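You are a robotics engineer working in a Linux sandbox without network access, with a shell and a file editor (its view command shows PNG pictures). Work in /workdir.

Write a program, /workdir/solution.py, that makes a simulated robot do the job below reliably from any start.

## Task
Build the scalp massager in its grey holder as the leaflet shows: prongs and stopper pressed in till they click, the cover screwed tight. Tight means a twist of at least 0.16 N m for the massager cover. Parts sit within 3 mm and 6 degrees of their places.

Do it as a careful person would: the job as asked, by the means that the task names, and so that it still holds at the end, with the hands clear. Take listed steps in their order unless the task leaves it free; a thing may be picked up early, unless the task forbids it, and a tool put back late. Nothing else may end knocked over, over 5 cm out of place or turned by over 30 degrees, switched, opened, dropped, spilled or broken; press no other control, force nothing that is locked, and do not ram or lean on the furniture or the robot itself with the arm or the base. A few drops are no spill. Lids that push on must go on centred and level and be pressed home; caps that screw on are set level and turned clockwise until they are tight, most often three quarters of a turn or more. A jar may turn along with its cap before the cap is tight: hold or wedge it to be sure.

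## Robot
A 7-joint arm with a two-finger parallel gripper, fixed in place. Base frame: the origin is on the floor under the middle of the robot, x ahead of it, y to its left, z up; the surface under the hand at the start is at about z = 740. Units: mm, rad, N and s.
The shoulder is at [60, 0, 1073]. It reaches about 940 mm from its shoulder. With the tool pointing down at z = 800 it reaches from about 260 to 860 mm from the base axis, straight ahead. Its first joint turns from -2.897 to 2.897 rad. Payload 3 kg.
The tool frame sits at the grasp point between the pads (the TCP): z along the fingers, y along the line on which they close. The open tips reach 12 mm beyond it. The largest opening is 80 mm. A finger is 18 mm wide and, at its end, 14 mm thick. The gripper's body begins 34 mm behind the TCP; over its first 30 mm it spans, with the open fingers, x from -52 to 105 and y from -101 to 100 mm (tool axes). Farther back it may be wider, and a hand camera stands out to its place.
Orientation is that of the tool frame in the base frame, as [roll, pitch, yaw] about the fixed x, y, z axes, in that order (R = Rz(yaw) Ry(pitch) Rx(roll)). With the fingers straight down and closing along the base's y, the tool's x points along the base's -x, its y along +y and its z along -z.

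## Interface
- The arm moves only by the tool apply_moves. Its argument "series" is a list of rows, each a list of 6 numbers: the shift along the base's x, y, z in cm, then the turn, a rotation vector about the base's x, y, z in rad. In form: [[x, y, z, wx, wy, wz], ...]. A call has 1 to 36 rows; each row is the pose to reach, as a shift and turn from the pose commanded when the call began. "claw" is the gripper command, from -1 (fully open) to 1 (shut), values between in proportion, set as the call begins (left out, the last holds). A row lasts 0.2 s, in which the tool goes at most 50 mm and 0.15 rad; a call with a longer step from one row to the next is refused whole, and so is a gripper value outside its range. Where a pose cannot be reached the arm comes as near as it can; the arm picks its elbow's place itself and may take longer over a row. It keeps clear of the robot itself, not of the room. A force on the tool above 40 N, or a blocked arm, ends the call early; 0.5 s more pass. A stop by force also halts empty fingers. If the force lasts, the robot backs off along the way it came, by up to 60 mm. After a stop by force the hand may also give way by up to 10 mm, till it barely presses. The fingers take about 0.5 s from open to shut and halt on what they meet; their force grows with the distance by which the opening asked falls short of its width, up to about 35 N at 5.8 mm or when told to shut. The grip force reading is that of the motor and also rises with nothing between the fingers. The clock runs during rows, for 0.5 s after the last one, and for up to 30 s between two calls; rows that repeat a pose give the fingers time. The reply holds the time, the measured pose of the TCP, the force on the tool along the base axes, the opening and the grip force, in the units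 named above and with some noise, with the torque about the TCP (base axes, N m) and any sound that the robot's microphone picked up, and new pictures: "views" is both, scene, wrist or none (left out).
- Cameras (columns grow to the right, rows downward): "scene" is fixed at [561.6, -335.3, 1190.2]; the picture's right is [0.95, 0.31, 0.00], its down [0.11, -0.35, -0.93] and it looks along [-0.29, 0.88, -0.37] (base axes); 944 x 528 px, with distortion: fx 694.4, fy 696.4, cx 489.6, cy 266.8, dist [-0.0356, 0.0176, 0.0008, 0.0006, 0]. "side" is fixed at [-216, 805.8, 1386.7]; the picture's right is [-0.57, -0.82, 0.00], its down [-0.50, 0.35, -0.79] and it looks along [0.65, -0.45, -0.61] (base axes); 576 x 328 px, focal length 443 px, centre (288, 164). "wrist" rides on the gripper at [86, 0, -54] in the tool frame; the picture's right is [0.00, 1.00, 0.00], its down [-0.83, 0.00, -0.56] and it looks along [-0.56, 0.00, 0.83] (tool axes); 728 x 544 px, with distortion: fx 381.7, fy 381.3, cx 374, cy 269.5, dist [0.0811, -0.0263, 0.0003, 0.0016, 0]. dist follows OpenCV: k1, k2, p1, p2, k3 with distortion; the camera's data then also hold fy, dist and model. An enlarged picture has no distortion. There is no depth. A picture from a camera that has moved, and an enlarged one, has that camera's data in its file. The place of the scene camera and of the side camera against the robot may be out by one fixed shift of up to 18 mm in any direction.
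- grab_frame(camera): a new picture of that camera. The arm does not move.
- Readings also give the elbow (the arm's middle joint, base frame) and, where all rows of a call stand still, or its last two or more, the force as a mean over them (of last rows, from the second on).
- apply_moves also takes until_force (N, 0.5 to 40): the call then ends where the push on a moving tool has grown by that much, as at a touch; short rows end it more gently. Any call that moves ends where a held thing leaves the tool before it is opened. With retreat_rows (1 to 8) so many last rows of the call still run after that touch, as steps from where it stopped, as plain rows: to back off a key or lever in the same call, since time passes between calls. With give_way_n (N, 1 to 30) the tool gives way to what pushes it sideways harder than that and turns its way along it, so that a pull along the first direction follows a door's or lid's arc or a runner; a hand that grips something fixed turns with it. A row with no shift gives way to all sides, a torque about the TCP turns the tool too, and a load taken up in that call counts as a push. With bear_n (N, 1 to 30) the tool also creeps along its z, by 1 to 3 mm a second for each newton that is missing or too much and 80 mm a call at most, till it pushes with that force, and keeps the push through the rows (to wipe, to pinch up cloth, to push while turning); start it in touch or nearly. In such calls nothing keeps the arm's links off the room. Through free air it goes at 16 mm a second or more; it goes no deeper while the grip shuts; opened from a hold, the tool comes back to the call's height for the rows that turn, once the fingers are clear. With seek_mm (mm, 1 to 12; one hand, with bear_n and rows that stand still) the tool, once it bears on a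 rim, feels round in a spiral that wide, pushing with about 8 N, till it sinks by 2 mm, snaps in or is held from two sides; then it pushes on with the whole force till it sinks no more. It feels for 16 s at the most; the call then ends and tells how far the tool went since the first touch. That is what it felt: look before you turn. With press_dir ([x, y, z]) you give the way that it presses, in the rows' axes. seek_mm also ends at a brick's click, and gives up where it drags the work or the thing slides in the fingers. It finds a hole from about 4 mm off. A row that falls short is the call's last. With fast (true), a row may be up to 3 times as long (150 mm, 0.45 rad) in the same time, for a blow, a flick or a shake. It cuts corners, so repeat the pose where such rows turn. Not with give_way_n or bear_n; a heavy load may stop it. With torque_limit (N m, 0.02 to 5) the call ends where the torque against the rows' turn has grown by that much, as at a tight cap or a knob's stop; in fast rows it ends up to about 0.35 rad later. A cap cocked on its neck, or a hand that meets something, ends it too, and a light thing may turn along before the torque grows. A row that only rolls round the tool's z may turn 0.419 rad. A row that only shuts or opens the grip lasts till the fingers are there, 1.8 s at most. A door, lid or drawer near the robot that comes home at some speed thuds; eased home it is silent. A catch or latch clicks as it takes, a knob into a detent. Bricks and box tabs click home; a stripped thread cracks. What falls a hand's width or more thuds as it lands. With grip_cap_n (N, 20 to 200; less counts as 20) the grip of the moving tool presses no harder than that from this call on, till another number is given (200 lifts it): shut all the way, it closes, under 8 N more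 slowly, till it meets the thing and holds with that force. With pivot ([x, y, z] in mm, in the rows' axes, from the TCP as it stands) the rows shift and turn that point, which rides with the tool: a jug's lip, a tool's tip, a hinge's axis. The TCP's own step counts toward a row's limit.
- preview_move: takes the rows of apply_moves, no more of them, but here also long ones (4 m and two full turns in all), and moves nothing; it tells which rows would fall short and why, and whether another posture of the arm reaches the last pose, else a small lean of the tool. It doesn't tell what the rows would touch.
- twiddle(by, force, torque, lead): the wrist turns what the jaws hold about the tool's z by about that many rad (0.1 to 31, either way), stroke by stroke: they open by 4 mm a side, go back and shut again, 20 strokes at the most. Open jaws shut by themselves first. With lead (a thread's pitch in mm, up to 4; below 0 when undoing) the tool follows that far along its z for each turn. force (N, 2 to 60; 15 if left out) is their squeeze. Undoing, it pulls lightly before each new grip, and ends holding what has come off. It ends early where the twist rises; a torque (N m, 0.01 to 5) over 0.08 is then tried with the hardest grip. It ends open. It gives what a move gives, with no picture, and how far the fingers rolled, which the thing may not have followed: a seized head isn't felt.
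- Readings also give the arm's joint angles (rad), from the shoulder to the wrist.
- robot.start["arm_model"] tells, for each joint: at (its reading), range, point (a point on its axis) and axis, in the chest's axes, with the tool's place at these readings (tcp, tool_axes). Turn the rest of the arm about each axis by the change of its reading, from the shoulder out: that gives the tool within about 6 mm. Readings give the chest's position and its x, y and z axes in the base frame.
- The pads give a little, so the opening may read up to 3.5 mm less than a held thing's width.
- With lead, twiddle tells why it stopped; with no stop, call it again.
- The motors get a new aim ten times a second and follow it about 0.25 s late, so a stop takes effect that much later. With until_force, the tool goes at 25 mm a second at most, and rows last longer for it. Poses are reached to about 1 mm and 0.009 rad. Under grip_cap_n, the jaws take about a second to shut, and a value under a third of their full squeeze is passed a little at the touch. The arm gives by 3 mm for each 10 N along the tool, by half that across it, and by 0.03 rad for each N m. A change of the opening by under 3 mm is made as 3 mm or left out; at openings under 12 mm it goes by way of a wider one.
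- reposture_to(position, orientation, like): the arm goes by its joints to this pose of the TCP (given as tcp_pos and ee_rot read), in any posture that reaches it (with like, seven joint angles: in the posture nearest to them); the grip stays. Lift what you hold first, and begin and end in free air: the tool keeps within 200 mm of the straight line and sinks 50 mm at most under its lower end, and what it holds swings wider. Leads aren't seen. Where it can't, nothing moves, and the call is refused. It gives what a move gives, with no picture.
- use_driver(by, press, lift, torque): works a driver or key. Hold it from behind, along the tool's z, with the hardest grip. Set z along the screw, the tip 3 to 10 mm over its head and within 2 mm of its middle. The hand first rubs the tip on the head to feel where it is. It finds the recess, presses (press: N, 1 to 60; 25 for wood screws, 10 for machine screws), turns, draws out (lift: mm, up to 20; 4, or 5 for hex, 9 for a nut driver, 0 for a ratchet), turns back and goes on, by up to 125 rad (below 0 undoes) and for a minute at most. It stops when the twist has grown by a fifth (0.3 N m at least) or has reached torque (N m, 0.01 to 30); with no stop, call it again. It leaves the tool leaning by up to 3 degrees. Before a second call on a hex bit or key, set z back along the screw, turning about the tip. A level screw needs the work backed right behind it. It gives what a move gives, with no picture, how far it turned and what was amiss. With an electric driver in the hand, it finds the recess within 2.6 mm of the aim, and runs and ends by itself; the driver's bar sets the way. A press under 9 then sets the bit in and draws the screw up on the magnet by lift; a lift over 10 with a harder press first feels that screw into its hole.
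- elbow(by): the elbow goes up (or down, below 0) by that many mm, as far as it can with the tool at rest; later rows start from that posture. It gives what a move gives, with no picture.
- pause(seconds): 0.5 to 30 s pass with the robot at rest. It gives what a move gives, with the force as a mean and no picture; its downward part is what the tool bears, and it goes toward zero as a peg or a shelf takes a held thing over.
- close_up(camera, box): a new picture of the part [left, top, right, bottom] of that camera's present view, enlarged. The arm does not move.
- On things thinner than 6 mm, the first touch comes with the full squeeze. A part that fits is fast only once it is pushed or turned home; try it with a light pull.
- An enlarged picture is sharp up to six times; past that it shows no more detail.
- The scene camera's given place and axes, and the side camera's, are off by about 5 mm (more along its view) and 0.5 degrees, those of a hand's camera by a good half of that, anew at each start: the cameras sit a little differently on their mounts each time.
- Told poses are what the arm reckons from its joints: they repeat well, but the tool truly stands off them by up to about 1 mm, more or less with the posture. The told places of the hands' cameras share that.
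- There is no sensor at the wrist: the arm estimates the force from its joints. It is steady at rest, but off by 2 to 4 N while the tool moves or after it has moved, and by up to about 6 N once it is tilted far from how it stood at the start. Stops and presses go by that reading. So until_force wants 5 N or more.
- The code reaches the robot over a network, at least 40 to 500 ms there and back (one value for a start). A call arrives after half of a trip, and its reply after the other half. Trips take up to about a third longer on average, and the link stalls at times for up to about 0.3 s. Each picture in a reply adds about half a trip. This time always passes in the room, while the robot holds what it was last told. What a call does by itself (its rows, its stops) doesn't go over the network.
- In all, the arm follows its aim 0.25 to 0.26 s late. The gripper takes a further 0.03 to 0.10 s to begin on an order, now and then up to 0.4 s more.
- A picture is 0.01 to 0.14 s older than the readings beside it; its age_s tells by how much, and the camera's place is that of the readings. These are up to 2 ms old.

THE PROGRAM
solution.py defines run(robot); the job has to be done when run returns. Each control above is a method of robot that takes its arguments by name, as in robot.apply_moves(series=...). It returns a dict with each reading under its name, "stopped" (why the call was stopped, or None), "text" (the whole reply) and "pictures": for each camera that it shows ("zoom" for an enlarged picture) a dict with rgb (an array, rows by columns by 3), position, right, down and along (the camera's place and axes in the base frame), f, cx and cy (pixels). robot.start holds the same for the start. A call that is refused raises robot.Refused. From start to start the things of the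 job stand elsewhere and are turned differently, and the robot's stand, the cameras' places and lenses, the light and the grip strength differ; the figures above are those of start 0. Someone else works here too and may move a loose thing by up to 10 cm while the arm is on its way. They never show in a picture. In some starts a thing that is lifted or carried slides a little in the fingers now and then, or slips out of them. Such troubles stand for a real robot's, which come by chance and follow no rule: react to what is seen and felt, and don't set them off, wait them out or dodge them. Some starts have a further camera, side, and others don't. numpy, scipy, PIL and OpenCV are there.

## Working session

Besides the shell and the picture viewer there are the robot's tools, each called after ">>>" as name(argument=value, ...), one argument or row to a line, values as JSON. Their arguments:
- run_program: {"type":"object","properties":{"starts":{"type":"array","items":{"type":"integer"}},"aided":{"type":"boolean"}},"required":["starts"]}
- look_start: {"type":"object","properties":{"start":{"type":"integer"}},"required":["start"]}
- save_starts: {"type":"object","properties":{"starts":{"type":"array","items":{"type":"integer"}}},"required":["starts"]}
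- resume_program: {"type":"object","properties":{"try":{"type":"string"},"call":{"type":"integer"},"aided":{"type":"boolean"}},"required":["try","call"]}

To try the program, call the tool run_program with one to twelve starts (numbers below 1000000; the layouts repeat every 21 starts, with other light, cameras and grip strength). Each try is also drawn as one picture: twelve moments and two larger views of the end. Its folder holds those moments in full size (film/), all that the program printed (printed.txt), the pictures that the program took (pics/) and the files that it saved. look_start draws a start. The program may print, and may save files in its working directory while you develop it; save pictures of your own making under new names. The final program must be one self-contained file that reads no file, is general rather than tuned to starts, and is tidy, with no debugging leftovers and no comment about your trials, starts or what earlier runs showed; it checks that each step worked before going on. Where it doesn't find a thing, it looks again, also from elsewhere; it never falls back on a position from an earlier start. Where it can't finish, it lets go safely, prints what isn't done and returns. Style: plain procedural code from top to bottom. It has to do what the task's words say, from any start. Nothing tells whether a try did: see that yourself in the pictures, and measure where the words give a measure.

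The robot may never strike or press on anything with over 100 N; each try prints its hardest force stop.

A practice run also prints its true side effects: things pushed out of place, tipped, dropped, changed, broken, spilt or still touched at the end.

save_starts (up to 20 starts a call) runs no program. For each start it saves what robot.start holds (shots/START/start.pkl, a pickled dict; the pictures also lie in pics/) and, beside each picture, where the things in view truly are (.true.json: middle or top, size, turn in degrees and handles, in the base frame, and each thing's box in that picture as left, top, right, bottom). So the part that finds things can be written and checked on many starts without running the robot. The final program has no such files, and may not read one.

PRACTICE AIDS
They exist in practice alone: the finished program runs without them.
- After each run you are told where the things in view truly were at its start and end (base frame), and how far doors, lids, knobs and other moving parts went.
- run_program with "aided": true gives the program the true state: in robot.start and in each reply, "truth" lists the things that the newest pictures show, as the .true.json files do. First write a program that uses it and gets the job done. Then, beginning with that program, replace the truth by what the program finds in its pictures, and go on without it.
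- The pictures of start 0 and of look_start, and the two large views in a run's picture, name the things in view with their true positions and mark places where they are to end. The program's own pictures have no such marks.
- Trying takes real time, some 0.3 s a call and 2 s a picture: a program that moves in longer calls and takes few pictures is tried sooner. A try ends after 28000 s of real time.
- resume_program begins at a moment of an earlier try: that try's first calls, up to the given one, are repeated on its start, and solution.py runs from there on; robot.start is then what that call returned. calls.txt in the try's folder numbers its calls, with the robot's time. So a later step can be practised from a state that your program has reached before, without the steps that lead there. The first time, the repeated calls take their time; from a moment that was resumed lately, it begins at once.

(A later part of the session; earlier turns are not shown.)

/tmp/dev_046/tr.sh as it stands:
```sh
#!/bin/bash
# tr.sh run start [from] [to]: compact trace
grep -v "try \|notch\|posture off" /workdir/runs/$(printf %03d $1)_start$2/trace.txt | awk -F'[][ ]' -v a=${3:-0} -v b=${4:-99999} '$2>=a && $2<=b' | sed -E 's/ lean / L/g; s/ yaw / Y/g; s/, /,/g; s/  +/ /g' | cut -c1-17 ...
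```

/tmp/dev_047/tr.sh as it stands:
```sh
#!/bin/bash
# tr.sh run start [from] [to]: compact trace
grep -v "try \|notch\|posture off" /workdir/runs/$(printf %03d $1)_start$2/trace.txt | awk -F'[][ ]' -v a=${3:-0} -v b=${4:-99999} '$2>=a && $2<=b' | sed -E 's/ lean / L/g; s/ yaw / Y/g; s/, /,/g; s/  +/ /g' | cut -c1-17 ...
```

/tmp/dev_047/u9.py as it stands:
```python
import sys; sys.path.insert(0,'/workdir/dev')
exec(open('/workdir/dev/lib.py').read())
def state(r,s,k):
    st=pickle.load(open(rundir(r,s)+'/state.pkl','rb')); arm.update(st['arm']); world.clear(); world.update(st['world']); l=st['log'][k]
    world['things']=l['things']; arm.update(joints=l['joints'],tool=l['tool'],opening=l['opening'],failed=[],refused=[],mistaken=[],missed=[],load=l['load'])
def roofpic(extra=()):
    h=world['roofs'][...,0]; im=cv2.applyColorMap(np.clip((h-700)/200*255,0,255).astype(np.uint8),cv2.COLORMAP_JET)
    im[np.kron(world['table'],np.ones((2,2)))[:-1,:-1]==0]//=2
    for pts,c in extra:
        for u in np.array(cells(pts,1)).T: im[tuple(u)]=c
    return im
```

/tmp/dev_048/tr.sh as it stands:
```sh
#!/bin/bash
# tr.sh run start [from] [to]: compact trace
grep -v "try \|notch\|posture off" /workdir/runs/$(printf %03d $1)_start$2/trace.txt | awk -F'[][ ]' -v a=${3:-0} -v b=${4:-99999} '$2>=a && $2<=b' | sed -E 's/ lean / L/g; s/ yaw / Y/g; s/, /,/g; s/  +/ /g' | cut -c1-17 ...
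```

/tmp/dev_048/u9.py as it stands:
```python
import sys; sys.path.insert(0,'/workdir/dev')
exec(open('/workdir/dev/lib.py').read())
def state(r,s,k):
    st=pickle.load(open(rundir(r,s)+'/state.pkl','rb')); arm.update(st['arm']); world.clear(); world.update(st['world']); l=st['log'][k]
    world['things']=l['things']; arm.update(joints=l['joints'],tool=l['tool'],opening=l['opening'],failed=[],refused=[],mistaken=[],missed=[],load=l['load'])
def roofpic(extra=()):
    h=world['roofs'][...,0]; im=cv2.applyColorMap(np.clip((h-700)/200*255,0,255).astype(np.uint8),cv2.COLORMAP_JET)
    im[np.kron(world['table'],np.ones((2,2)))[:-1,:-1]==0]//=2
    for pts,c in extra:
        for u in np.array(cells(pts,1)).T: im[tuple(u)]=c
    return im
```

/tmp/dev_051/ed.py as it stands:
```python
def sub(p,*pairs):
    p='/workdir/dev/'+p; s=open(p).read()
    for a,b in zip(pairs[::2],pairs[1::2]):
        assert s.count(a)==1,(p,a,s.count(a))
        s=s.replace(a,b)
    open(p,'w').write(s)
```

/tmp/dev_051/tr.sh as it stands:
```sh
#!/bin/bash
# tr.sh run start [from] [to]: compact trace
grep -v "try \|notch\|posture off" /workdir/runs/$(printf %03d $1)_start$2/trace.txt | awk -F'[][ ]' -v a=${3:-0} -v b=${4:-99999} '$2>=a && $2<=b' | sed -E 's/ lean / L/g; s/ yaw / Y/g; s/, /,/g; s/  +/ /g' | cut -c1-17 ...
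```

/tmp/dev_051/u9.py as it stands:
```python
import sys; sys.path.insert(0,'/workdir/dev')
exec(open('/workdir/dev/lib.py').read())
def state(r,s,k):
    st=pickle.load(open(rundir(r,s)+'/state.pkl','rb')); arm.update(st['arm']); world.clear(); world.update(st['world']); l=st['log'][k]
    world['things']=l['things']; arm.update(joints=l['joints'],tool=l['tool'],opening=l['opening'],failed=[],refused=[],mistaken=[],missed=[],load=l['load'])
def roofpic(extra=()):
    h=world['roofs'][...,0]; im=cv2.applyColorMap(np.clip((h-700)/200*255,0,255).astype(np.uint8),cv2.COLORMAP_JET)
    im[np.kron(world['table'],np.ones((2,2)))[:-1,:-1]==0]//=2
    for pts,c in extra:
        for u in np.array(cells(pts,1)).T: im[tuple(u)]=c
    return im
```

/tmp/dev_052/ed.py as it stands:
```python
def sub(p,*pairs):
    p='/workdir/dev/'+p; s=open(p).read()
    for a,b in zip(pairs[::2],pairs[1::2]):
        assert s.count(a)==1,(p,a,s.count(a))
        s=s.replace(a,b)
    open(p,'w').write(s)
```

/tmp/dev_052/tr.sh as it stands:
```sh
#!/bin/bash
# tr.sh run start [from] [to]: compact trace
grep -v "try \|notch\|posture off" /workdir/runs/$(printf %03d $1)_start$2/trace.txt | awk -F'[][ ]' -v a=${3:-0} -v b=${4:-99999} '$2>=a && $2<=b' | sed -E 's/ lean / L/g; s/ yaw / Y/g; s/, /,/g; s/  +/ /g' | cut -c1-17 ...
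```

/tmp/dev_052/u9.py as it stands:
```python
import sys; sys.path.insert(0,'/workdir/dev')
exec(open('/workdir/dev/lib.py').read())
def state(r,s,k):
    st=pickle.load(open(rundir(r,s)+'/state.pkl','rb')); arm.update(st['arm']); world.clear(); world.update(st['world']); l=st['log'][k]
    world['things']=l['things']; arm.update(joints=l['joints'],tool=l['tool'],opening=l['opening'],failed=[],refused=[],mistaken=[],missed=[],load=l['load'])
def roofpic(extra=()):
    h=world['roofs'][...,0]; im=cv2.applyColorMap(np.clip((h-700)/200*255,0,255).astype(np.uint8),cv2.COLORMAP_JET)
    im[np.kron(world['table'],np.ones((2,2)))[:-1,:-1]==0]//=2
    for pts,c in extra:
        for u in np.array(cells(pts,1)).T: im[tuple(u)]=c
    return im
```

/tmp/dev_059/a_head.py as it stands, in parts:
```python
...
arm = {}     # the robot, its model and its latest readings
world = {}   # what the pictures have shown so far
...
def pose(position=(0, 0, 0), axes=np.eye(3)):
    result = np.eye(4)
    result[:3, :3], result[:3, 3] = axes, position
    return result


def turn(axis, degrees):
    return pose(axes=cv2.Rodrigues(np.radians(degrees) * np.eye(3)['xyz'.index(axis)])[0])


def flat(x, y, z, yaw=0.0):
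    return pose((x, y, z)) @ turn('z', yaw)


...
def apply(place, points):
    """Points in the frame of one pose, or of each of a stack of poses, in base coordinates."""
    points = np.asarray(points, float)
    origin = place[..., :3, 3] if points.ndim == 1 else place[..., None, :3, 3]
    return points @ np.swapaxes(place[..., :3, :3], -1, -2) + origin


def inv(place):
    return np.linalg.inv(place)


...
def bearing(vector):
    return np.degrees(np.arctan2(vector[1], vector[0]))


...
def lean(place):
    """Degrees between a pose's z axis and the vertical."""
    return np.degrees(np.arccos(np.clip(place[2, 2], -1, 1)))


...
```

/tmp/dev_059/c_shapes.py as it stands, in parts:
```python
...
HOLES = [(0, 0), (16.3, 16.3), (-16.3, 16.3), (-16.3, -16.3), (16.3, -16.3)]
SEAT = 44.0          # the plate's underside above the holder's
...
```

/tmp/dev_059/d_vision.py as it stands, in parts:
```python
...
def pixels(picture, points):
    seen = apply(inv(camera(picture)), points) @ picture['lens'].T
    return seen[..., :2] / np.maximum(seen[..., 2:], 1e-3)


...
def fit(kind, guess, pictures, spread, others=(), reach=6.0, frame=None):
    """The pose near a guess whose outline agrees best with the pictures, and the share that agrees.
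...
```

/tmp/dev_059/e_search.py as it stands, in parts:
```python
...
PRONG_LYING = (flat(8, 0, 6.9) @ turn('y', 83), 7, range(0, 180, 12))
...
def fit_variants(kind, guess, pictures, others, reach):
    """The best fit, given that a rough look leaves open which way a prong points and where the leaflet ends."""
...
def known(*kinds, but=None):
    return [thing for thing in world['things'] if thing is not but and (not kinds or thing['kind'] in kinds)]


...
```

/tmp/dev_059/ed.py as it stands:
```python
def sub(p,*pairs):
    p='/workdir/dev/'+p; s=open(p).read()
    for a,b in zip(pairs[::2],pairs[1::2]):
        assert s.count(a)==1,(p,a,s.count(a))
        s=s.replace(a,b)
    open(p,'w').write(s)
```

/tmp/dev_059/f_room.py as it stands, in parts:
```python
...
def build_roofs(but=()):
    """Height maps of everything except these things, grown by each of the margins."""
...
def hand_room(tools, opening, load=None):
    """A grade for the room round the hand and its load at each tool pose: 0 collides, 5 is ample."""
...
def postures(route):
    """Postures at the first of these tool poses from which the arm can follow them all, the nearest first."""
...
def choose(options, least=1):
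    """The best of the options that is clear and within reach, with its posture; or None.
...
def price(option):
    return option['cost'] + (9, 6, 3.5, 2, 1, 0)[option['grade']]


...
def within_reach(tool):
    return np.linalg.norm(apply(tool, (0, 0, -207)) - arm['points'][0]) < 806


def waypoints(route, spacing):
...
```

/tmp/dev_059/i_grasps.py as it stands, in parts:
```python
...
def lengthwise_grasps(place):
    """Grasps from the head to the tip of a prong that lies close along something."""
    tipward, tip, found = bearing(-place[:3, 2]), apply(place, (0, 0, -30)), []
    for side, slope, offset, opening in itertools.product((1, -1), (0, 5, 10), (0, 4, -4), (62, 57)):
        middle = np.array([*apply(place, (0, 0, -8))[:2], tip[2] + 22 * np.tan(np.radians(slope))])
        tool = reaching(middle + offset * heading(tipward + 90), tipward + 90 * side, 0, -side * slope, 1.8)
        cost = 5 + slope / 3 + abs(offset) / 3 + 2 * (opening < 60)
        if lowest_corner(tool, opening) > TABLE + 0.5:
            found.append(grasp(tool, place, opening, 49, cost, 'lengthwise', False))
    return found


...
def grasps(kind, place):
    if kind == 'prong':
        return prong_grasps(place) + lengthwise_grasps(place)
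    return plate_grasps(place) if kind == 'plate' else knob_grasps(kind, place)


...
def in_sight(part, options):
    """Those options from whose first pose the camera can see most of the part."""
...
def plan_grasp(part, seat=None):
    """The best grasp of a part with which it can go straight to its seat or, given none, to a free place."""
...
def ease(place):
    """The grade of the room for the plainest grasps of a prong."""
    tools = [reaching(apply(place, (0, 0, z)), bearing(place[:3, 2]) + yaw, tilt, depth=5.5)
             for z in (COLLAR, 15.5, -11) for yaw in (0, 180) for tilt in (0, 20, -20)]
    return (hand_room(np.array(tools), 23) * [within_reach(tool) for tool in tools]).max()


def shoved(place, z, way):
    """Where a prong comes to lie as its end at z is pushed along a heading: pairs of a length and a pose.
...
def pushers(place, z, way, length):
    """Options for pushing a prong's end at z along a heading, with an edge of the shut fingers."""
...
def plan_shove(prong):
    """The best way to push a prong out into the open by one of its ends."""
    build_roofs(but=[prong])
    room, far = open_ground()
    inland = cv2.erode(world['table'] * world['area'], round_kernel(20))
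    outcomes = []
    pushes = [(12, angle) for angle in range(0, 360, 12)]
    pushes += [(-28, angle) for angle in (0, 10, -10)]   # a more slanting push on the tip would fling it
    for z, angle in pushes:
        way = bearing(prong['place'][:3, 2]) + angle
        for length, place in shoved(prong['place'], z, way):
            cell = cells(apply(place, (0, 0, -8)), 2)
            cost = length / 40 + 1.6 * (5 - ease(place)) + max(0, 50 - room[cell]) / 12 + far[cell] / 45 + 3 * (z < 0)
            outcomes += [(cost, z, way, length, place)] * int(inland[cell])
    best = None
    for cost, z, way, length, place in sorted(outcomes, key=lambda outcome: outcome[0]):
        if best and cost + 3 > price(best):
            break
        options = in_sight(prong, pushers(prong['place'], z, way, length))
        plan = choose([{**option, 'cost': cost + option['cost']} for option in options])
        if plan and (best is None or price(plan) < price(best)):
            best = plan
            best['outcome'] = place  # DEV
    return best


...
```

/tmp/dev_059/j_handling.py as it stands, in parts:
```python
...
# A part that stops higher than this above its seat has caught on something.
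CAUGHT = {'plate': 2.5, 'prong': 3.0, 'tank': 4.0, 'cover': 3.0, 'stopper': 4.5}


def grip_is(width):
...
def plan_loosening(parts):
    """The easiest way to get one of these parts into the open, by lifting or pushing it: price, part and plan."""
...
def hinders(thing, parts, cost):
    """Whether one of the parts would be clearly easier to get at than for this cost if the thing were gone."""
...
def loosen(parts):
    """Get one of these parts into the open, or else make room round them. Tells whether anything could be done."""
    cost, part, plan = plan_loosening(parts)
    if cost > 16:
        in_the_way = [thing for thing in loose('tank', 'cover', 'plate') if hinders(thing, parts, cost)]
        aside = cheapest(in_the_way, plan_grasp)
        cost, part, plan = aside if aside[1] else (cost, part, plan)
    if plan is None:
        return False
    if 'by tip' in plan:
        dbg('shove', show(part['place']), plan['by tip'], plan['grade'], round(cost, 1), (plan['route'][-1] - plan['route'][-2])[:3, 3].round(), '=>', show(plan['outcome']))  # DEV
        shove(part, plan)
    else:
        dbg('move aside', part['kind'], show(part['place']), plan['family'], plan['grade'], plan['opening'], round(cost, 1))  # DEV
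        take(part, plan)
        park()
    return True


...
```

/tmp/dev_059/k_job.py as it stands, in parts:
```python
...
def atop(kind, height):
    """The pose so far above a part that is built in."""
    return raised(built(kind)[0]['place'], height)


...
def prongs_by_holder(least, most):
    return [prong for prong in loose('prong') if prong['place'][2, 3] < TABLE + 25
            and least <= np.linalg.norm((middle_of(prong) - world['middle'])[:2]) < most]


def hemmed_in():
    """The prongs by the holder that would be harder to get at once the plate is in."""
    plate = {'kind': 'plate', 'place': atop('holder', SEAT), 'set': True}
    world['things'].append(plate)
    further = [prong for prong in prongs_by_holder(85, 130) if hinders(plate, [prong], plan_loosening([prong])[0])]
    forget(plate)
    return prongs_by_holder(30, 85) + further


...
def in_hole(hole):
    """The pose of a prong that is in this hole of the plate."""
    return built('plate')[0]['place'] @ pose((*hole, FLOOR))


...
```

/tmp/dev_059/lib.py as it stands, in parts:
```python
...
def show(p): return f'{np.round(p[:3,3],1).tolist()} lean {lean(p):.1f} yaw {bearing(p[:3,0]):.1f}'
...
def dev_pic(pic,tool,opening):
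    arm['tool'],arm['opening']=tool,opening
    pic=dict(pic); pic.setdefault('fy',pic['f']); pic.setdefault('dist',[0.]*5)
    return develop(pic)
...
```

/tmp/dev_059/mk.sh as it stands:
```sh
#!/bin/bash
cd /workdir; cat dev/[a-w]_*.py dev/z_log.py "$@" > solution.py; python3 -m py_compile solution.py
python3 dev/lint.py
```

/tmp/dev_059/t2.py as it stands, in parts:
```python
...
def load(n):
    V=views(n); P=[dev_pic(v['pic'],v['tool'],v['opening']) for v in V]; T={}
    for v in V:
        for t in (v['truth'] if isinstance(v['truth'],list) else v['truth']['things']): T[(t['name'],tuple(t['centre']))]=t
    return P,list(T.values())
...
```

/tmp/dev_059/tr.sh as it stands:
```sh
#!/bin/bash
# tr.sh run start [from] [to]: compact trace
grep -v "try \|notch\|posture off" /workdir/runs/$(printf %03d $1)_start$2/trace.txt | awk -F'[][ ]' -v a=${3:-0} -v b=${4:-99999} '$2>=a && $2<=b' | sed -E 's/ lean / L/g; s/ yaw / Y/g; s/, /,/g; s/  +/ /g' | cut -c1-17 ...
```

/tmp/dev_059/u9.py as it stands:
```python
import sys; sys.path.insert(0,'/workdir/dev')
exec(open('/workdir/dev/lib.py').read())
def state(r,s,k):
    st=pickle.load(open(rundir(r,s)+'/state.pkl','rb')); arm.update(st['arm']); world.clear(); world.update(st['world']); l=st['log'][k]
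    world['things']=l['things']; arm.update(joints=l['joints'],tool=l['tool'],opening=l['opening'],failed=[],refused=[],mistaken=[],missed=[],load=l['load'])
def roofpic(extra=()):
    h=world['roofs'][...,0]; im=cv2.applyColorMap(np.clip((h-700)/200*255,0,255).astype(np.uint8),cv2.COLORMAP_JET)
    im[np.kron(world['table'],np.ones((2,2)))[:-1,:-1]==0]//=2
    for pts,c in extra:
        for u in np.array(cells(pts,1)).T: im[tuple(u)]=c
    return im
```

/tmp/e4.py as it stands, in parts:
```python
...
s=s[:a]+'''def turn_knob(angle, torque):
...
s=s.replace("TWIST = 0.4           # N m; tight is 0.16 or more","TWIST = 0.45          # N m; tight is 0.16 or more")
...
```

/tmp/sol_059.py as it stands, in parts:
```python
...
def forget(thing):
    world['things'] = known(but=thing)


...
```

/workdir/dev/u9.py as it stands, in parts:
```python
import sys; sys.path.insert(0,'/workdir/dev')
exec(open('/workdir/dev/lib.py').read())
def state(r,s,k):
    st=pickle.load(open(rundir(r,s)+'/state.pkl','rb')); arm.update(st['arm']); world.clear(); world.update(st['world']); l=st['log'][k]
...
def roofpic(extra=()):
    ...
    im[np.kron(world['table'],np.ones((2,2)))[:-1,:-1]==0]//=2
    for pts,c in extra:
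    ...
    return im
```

```bash
cd /workdir
cd runs/059_start159; ls pics/*wrist.png | wc -l; python3 - <<'E'
import glob,os,cv2,numpy as np
files=sorted(glob.glob('pics/*_wrist.png'),key=lambda f:int(os.path.basename(f).split('_')[0]))
ims=[]
for k,f in enumerate(files[12:36]):
    im=cv2.resize(cv2.imread(f),(260,194)); cv2.putText(im,os.path.basename(f)[:3],(5,18),0,0.6,(0,255,255),2); ims.append(im)
cv2.imwrite('/tmp/m.png',np.vstack([np.hstack(ims[i:i+6]) for i in range(0,24,6)]))
E
cd /workdir/dev; for a in "52 138" "51 75" "51 96"; do ./tr.sh $a | grep "shove\|aside\|nearer\|fetch plate\|TROUBLE" | cut -c1-140 | head -7; echo; done
```

```text
63
[29 p10] shove [615.4,578.1,747.0] L83.1 Y-161.2 False 1 22.9 [-31. 27. 0.] => [591.9,588.3,747.0] L83.1 Y151.1
[50 p14] fetch plate [359.9,375.2,740.1] L0.0 Y106.4 (0,0) 5 28
[111 p24] move aside prong [465.8,601.7,747.0] L83.1 Y-68.1 (-1,0) 5 29 2.7
[169 p32] move aside prong [323.0,628.1,747.0] L83.1 Y-12.3 lengthwise 5 62 5.0
[229 p40] move aside prong [595.1,600.9,747.0] L83.1 Y133.6 (1,12) 2 23 8.9
[289 p48] move aside prong [554.7,638.6,747.0] L83.1 Y147.5 (-1,-28) 2 29 11.7
[376 p61] nearer cover [737.7,528.5,739.8] L0.0 Y-0.7 30 [-49. -49. 0.]

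[34 p12] shove [617.0,577.8,747.0] L83.1 Y-161.5 False 1 23.0 [-31. 28. 0.] => [593.6,588.1,747.0] L83.1 Y150.8
[51 p14] shove [618.5,578.5,747.0] L83.1 Y-164.4 False 1 23.9 [-39. 24. 0.] => [592.6,586.6,747.0] L83.1 Y156.7
[66 p16] shove [613.9,583.7,747.0] L83.1 Y-179.2 False 3 20.7 [20. -4. 0.] => [628.5,578.6,747.0] L83.1 Y170.3
[82 p18] shove [630.4,579.9,747.0] L83.1 Y179.5 False 2 23.2 [ -7. -22. 0.] => [623.7,572.4,747.9] L80.8 Y-146.5
[98 p20] shove [632.5,571.8,747.0] L83.1 Y-169.7 False 1 24.7 [ 10. -19. 0.] => [638.0,562.9,751.0] L74.3 Y-147.5
[101 p21] TROUBLE clear_holder the way to the prong is not as planned
[105 p22] shove [629.8,573.3,747.0] L83.1 Y-169.6 False 1 25.0 [-36. 28. 0.] => [604.7,583.8,747.0] L83.1 Y151.5

[27 p10] shove [615.8,579.5,747.0] L83.1 Y-160.8 False 1 23.0 [-32. 27. 0.] => [592.3,589.5,747.0] L83.1 Y151.4
[48 p14] fetch plate [361.0,375.9,740.3] L0.0 Y106.3 (0,0) 5 28
[62 p16] TROUBLE place_plate the plate has slipped out of the fingers
[72 p20] fetch plate [359.6,379.6,740.0] L0.0 Y106.4 (0,0) 4 28
[134 p30] move aside prong [465.0,602.5,747.0] L83.1 Y-67.7 (-1,0) 5 29 2.7
[186 p38] move aside prong [323.4,628.2,747.0] L83.1 Y-12.3 lengthwise 5 62 5.0
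[201 p40] TROUBLE place_prong the arm was stopped on its way: the held thing left the tool
```

View /tmp/m.png

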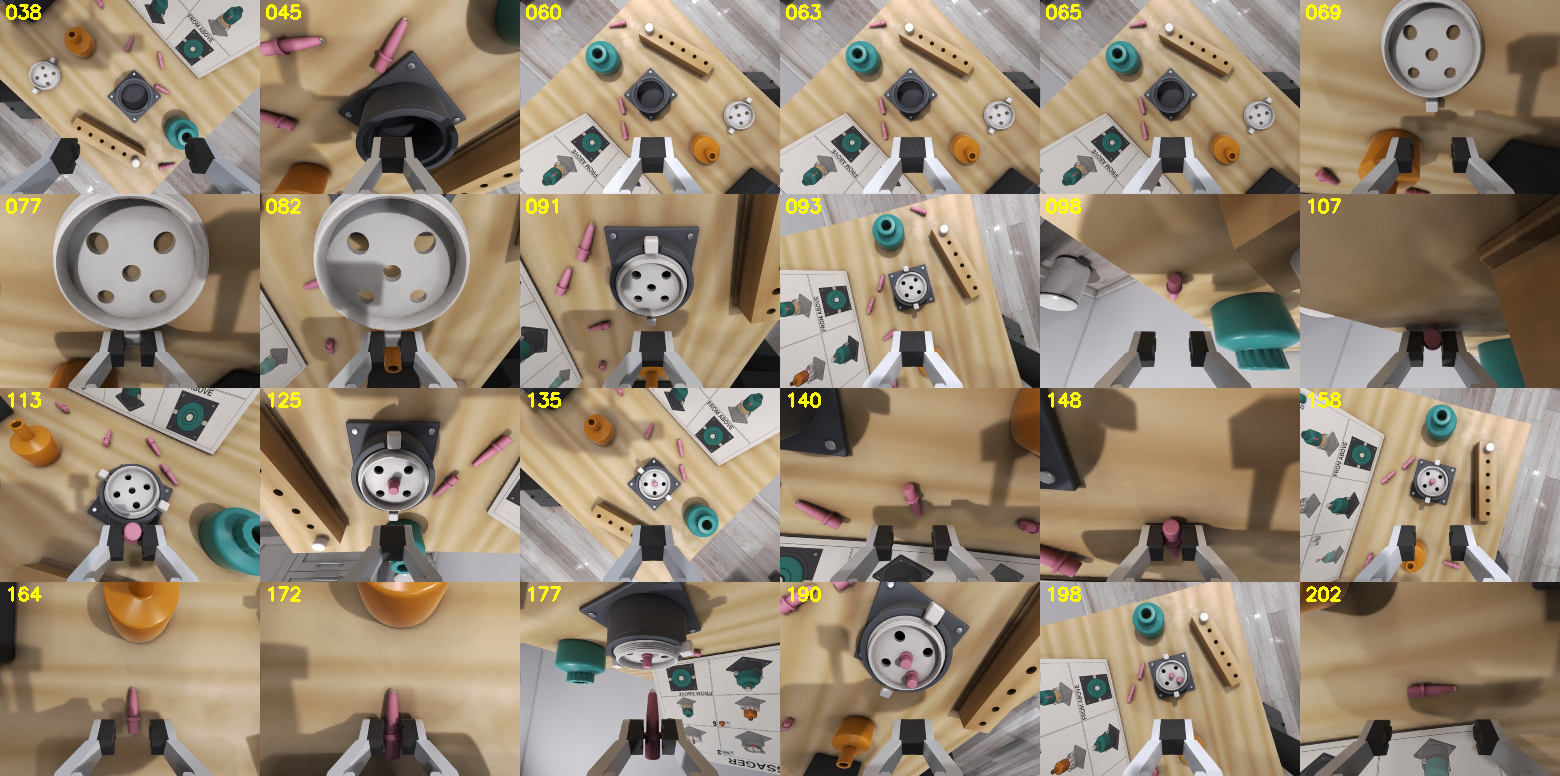

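```bash
cd /workdir/dev; cat > /tmp/t13.py <<'E'
exec(open('/workdir/dev/u9.py').read())
state(52,138,13)
def pic(n):
    f=f'/workdir/runs/059_start159/pics/{n:03d}_wrist.png'; j=json.load(open(f[:-4]+'.json')); j['rgb']=np.array(Image.open(f).convert('RGB'))
    cam=pose(j['position'],np.array([j['right'],j['down'],j['along']]).T)
    t=cam@inv(pose((86,0,-54),np.array([[0,1,0],[-.829,0,-.559],[-.559,0,.829]]).T))
    keep=arm['tool'],arm['opening']; p=dev_pic(j,t,0); arm['tool'],arm['opening']=keep; return p
arm['mount']=np.eye(4)
P=[pic(n) for n in (63,91,125)]
h=known('holder')[0]; print('holder',show(h['place']))
for p in P:
    hp,q=fit('holder',h['place'],[p],(10,10,10,0,0,3),[],10)
    pl,q2=max((fit_variants('prong',flat(598,575,740,y)@PRONG_LYING[0],[p],[],8) for y in (135,160,185)),key=second)
    print(show(hp),round(q,2),show(h['place']@inv(hp)@pl),round(q2,2))
for t in known(): print(t['kind'],show(t['place']))
E
python3 /tmp/t13.py
```

```text
holder [579.4, 508.9, 740.0] lean 0.0 yaw 0.1
[583.4, 510.5, 741.6] lean 0.0 yaw -0.2 1.0 [588.0, 579.2, 745.6] lean 92.3 yaw -44.7 0.0
[580.6, 510.0, 741.4] lean 0.0 yaw -0.3 0.99 [590.6, 579.7, 745.8] lean 92.3 yaw -44.6 0.0
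[581.1, 506.7, 741.2] lean 0.0 yaw -0.2 0.83 [608.0, 594.0, 745.8] lean 83.1 yaw -36.2 0.57
holder [579.4, 508.9, 740.0] lean 0.0 yaw 0.1
leaflet [464.3, 685.2, 741.2] lean 27.0 yaw -2.4
block [600.7, 366.0, 740.1] lean 0.0 yaw 14.9
cover [737.7, 528.5, 739.8] lean 0.0 yaw -0.7
tank [371.5, 509.4, 740.0] lean 0.0 yaw -0.5
plate [359.9, 375.2, 740.1] lean 0.0 yaw 106.4
stopper [699.0, 391.6, 780.2] lean 0.0 yaw -0.2
prong [323.0, 628.1, 747.0] lean 83.1 yaw -12.3
prong [465.8, 601.7, 747.0] lean 83.1 yaw -68.1
prong [554.7, 638.6, 747.0] lean 83.1 yaw 147.5
prong [780.6, 427.9, 747.0] lean 83.1 yaw -123.9
prong [595.1, 600.9, 747.0] lean 83.1 yaw 133.6
```

```bash
cd /workdir/dev; cat >> /tmp/t13.py <<'E'
ims=[]
for p in P:
    hp,q=fit('holder',h['place'],[p],(10,10,10,0,0,3),[],10); T=hp@inv(h['place'])
    g=np.stack(np.meshgrid(np.arange(520,660,.3),np.arange(670,530,-.3),[747]),-1)[:,:,0]
    u=pixels(p,apply(T,g.reshape(-1,3))).reshape(*g.shape[:2],2).astype(np.float32)
    im=np.clip(cv2.remap(p['rgb'],u[...,0],u[...,1],cv2.INTER_CUBIC)[...,::-1],0,255).astype(np.uint8).copy()
    for x in range(540,660,20): cv2.line(im,(int((x-520)/.3),0),(int((x-520)/.3),12),(255,255,255)); cv2.putText(im,str(x),(int((x-520)/.3)-14,24),0,.4,(255,255,255))
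    for y in range(540,670,20): cv2.line(im,(0,int((670-y)/.3)),(12,int((670-y)/.3)),(255,255,255)); cv2.putText(im,str(y),(14,int((670-y)/.3)+4),0,.4,(255,255,255))
    ims.append(im)
cv2.imwrite('/tmp/m.png',np.hstack(ims))
E
python3 /tmp/t13.py >/dev/null
```

```text
(no output)
```

View /tmp/m.png

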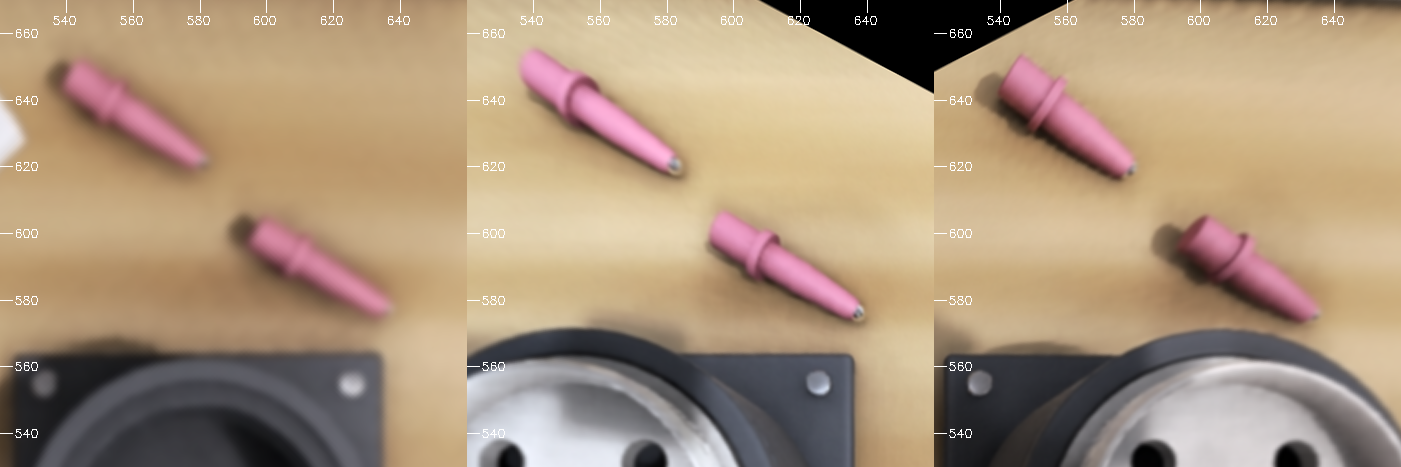

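```bash
cd /workdir/runs/059_start159; python3 - <<'E'
import glob,os,cv2,numpy as np
files=sorted(glob.glob('pics/*_wrist.png'),key=lambda f:int(os.path.basename(f).split('_')[0]))
ims=[]
for k,f in enumerate(files[39:57]):
    im=cv2.resize(cv2.imread(f),(260,194)); cv2.putText(im,os.path.basename(f)[:3],(5,18),0,0.6,(0,255,255),2); ims.append(im)
cv2.imwrite('/tmp/m.png',np.vstack([np.hstack(ims[i:i+6]) for i in range(0,18,6)]))
E
```

```text
(no output)
```

View /tmp/m.png

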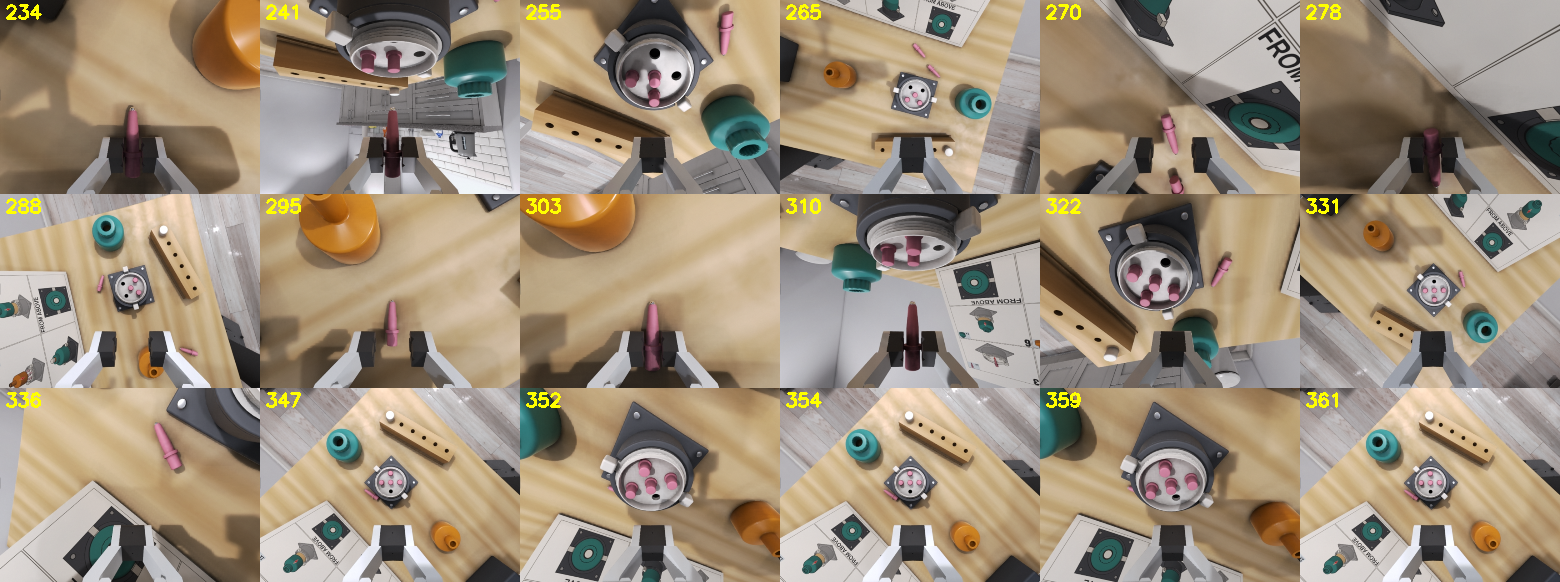

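```bash
cd /workdir/dev; cat > /tmp/t14.py <<'E'
exec(open('/workdir/dev/u9.py').read())
def setup(x,y,yaw,n=4,others=False):
    state(52,138,13)
    keep=[t for t in known('prong') if others and t['place'][0,3]<580]
    world['things']=[t for t in known() if t['kind']!='prong' and (n<0 or t['kind']!='plate')]+keep
    if n>=0:
        world['things'].append({'kind':'plate','place':atop('holder',SEAT),'set':True})
        for hole in HOLES[:n]: world['things'].append({'kind':'prong','place':in_hole(hole),'set':True})
    p={'kind':'prong','place':flat(x,y,747,yaw)@turn('y',83.1),'set':False}; world['things'].append(p); return p
def tell(p):
    t=time.time(); g=plan_grasp(p); s=plan_shove(p)
    print(show(p['place']),'| grasp',g and (g['family'],g['grade'],round(price(g),1)),'| shove',s and (s['by tip'],s['grade'],round(price(s),1),(s['route'][-1]-s['route'][-2])[:2,3].round(),show(s['outcome'])),round(time.time()-t))
    return g,s
if __name__=='__main__':
    for n,o in ((-1,True),(-1,False),(4,False)):
        print('n',n,o)
        for a in ((610,592,147),(609,591,149),(591,577,166)): tell(setup(*a,n,o))
E
python3 /tmp/t14.py
```

```text
n -1 True
[610.0, 592.0, 747.0] lean 83.1 yaw 147.0 | grasp None | shove (False, np.int64(3), np.float64(18.4), array([-45., -12.]), '[582.9, 591.9, 747.0] lean 83.1 yaw -174.1') 3
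[609.0, 591.0, 747.0] lean 83.1 yaw 149.0 | grasp None | shove (False, np.int64(3), np.float64(18.2), array([-45., -14.]), '[581.9, 590.0, 747.0] lean 83.1 yaw -172.1') 2
[591.0, 577.0, 747.0] lean 83.1 yaw 166.0 | grasp None | shove (False, np.int64(2), np.float64(19.3), array([-30., -12.]), '[577.4, 575.6, 747.0] lean 83.1 yaw -173.5') 15
n -1 False
[610.0, 592.0, 747.0] lean 83.1 yaw 147.0 | grasp None | shove (False, np.int64(4), np.float64(18.7), array([-48.,  -3.]), '[581.9, 596.2, 747.0] lean 83.1 yaw 176.3') 7
[609.0, 591.0, 747.0] lean 83.1 yaw 149.0 | grasp None | shove (False, np.int64(3), np.float64(18.2), array([-45., -14.]), '[581.9, 590.0, 747.0] lean 83.1 yaw -172.1') 3
[591.0, 577.0, 747.0] lean 83.1 yaw 166.0 | grasp None | shove (False, np.int64(2), np.float64(19.3), array([-30., -12.]), '[577.4, 575.6, 747.0] lean 83.1 yaw -173.5') 17
n 4 False
[610.0, 592.0, 747.0] lean 83.1 yaw 147.0 | grasp None | shove (False, np.int64(3), np.float64(20.9), array([-27., -14.]), '[598.6, 591.4, 747.0] lean 83.1 yaw 178.6') 13
[609.0, 591.0, 747.0] lean 83.1 yaw 149.0 | grasp None | shove (False, np.int64(3), np.float64(19.8), array([-37., -21.]), '[584.0, 586.0, 747.0] lean 83.1 yaw -163.2') 9
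[591.0, 577.0, 747.0] lean 83.1 yaw 166.0 | grasp None | shove (False, np.int64(3), np.float64(19.3), array([-25., -17.]), '[578.6, 574.2, 747.0] lean 83.1 yaw -167.1') 12
```

```bash
cd /workdir/dev; sed -i 's/for n in (63,91,125)/for n in (336,347,361)/' /tmp/t13.py; python3 /tmp/t13.py | sed -n 2,4p
```

```text
[581.3, 510.3, 740.5] lean 0.0 yaw -0.4 0.33 [589.9, 579.4, 746.8] lean 92.3 yaw -44.6 0.0
[583.7, 510.7, 741.9] lean 0.0 yaw -0.3 0.93 [590.0, 572.6, 745.1] lean 83.1 yaw -168.7 1.0
[583.6, 510.4, 741.8] lean 0.0 yaw -0.2 0.93 [590.3, 572.6, 745.2] lean 83.1 yaw -168.9 1.0
```

View /tmp/m.png

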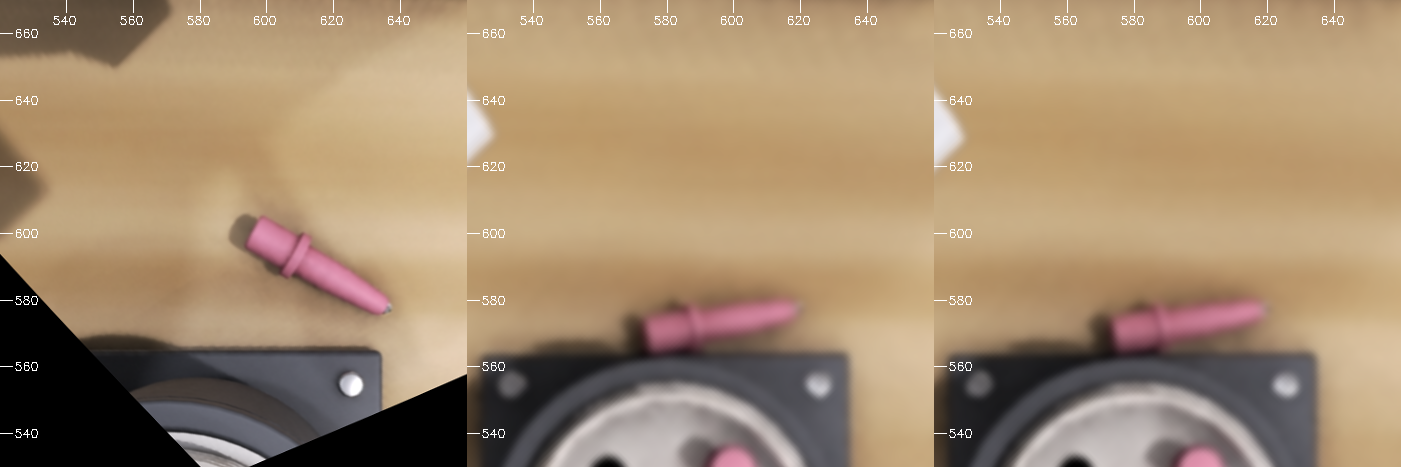

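```bash
cd /workdir/dev; cat > /tmp/t15.py <<'E'
__name__='x'
exec(open('/tmp/t14.py').read())
p=setup(590,572.6,-168.8); tell(p)
build_roofs(but=[p])
for z,angle in ((-28,0),(-28,10),(-28,-10),(-28,-20),(12,180),(12,168),(12,192)):
    way=bearing(p['place'][:3,2])+angle
    out=shoved(p['place'],z,way)
    print(z,angle,[(l,pl[:2,3].round().tolist(),int(ease(pl))) for l,pl in out])
    for l,pl in out[:1]+out[3:4]:
        o=pushers(p['place'],z,way,l); s=in_sight(p,o); r=[x for x in s if within_reach(x['route'][-1]) and within_reach(x['route'][2])]
        g=[hand_room(waypoints(x['route'],6),0).min() for x in r]
        r2=[x for x in o if within_reach(x['route'][-1]) and within_reach(x['route'][2])]; g2=[hand_room(waypoints(x['route'][1:],6),0).min() for x in r2]
        ik=sum(len(postures(waypoints(x['route'],45)))>0 for x,k in zip(r,g) if k>0)
        print('   len',l,'opts',len(o),'sight',len(s),'reach',len(r),'room',np.bincount(g,minlength=1),'ik',ik,'| w/o sight+view',len(r2),np.bincount(g2,minlength=1))
E
python3 /tmp/t15.py
```

```text
[590.0, 572.6, 747.0] lean 83.1 yaw -168.8 | grasp None | shove None 15
-28 0 [(15, [575.0, 570.0], 0), (30, [561.0, 567.0], 0)]
   len 15 opts 188 sight 174 reach 122 room [122] ik 0 | w/o sight+view 136 [136]
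-28 10 []
-28 -10 [(15, [574.0, 576.0], 0), (30, [559.0, 577.0], 0), (45, [544.0, 576.0], 0), (60, [529.0, 576.0], 1), (75, [514.0, 576.0], 5), (90, [499.0, 576.0], 5)]
   len 15 opts 188 sight 171 reach 110 room [110] ik 0 | w/o sight+view 126 [126]
   len 60 opts 188 sight 171 reach 110 room [110] ik 0 | w/o sight+view 126 [126]
-28 -20 [(15, [575.0, 582.0], 0), (30, [560.0, 586.0], 0), (45, [545.0, 589.0], 0), (60, [531.0, 591.0], 2), (75, [516.0, 594.0], 2), (90, [501.0, 596.0], 2)]
   len 15 opts 188 sight 171 reach 105 room [105] ik 0 | w/o sight+view 122 [122]
   len 60 opts 188 sight 171 reach 105 room [105] ik 0 | w/o sight+view 122 [122]
12 180 [(15, [605.0, 576.0], 0), (30, [619.0, 578.0], 0), (45, [634.0, 581.0], 0), (60, [649.0, 584.0], 0), (75, [664.0, 587.0], 3), (90, [678.0, 590.0], 3)]
   len 15 opts 758 sight 703 reach 250 room [248   2] ik 0 | w/o sight+view 288 [284   4]
   len 60 opts 758 sight 703 reach 99 room [99] ik 0 | w/o sight+view 118 [118]
12 168 [(15, [605.0, 570.0], 0), (30, [620.0, 570.0], 0), (45, [635.0, 569.0], 0), (60, [650.0, 569.0], 0), (75, [665.0, 569.0], 1), (90, [680.0, 569.0], 2)]
   len 15 opts 758 sight 697 reach 281 room [279   0   2] ik 0 | w/o sight+view 336 [332   2   2]
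   len 60 opts 758 sight 697 reach 130 room [130] ik 0 | w/o sight+view 166 [166]
12 192 [(15, [603.0, 581.0], 0), (30, [617.0, 587.0], 0), (45, [631.0, 593.0], 0), (60, [644.0, 599.0], 1), (75, [658.0, 605.0], 2), (90, [672.0, 610.0], 2)]
   len 15 opts 758 sight 722 reach 236 room [235   1] ik 0 | w/o sight+view 262 [261   1]
   len 60 opts 758 sight 722 reach 71 room [71] ik 0 | w/o sight+view 82 [82]
```

```bash
cd /workdir/dev; cat > /tmp/e4.py <<'E'
exec(open('/workdir/dev/ed.py').read())
sub('i_grasps.py',
'''    for side, slope, offset, opening in itertools.product((1, -1), (0, 5, 10), (0, 4, -4), (62, 57)):
''','''    for side, tilt, slope, offset, opening in itertools.product((1, -1), (0, 6, -6), (0, 5, 10), (0, 4, -4), (62, 57)):
''',
'''tipward + 90 * side, 0, -side * slope, 1.8)
        cost = 5 + slope / 3 + abs(offset) / 3 + 2 * (opening < 60)
''','''tipward + 90 * side, tilt, -side * slope, 1.8)
        cost = 5 + abs(tilt) / 2 + slope / 3 + abs(offset) / 3 + 2 * (opening < 60)
''',
'''        if plan and (best is None or price(plan) < price(best)):
            best = plan
''','''        if plan and (best is None or price(plan) < price(best)) and ease(place) < 3:
            plan['cost'] += 6 * (choose(grasps('prong', place)) is None)   # that may be a dead end
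        if plan and (best is None or price(plan) < price(best)):
            best = plan
''')
E
python3 /tmp/e4.py; cat > /tmp/t16.py <<'E'
__name__='x'
exec(open('/tmp/t14.py').read().replace("print(show(p['place'])","print(p['place'][:2,3].round(),round(bearing(p['place'][:3,2]))").replace("s['grade'],round(price(s),1)","int(s['grade']),float(round(price(s),1))").replace("g['grade'],round(price(g),1)","int(g['grade']),float(round(price(g),1)),round(180-lean(g['route'][-1]))"))
for n,o in eval(sys.argv[1]):
    print('n',n,o)
    for a in ((615.4,578.1,-161.2),(617,577.8,-161.5),(610,592,147),(595,601,134),(604,586,165),(590,572.6,-168.8)):
        p=setup(*a,n,o); tell(p)
E
(python3 /tmp/t16.py "[(-1,True)]" > /tmp/o1 2>&1 &  python3 /tmp/t16.py "[(4,False)]" > /tmp/o2 2>&1; wait); cat /tmp/o1 /tmp/o2
```

```text
n -1 True
[615. 578.] -161 | grasp None | shove (False, 1, 22.9, array([-31.,  27.]), '[592.0, 588.3, 747.0] lean 83.1 yaw 151.0') 19
[617. 578.] -162 | grasp None | shove (False, 1, 23.1, array([-31.,  28.]), '[593.6, 588.1, 747.0] lean 83.1 yaw 150.7') 19
[610. 592.] 147 | grasp ('lengthwise', 1, 14.0, 6) | shove (False, 3, 18.4, array([-45., -12.]), '[582.9, 591.9, 747.0] lean 83.1 yaw -174.1') 5
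[595. 601.] 134 | grasp ((1, 0), 3, 7.8, 6) | shove (False, 4, 18.0, array([32., 16.]), '[608.8, 611.9, 747.0] lean 83.1 yaw 65.7') 4
[604. 586.] 165 | grasp None | shove (True, 2, 18.0, array([-79.,   7.]), '[528.4, 587.8, 747.0] lean 83.1 yaw 175.0') 4
[590. 573.] -169 | grasp None | shove (True, 2, 15.9, array([-94.,  -2.]), '[499.5, 575.5, 747.0] lean 83.1 yaw -178.8') 5
n 4 False
[615. 578.] -161 | grasp None | shove None 15
[617. 578.] -162 | grasp None | shove None 16
[610. 592.] 147 | grasp None | shove (False, 2, 21.0, array([-38., -19.]), '[584.8, 587.9, 747.0] lean 83.1 yaw -165.2') 15
[595. 601.] 134 | grasp ((1, 0), 2, 7.9, 6) | shove (False, 2, 17.5, array([28., 22.]), '[605.7, 617.1, 747.0] lean 83.1 yaw 67.1') 6
[604. 586.] 165 | grasp None | shove (False, 4, 20.6, array([-25., -16.]), '[591.6, 583.4, 747.0] lean 83.1 yaw -168.1') 16
[590. 573.] -169 | grasp None | shove None 15
```

```bash
cd /workdir/dev; cat > /tmp/e5.py <<'E'
exec(open('/workdir/dev/ed.py').read())
sub('k_job.py',
'''    """The prongs by the holder that would be harder to get at once the plate is in."""''',
'''    """The prongs by the holder that would be hard to get at, or harder than now, once the plate is in."""''',
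'''    further = [prong for prong in prongs_by_holder(85, 130) if hinders(plate, [prong], plan_loosening([prong])[0])]
    forget(plate)
    return prongs_by_holder(30, 85) + further
''','''    costs = [(prong, plan_loosening([prong])[0]) for prong in prongs_by_holder(85, 130)]
    further = [prong for prong, cost in costs if cost > HARD or hinders(plate, [prong], cost)]
    forget(plate)
    return prongs_by_holder(30, 85) + further
''')
sub('j_handling.py','''    if cost > 16:
''','''    if cost > HARD:
''',
'''CAUGHT = {'plate': 2.5, 'prong': 3.0, 'tank': 4.0, 'cover': 3.0, 'stopper': 4.5}
''','''CAUGHT = {'plate': 2.5, 'prong': 3.0, 'tank': 4.0, 'cover': 3.0, 'stopper': 4.5}
HARD = 16   # a plan with a higher price than this has little room, or ends with the part still hemmed in
''')
E
python3 /tmp/e5.py; ./mk.sh; cd ..; rm -rf /tmp/dev_060; cp -r dev /tmp/dev_060; cp /tmp/sol_059.py dev/sol_059.txt
```

```text
(no output)
```

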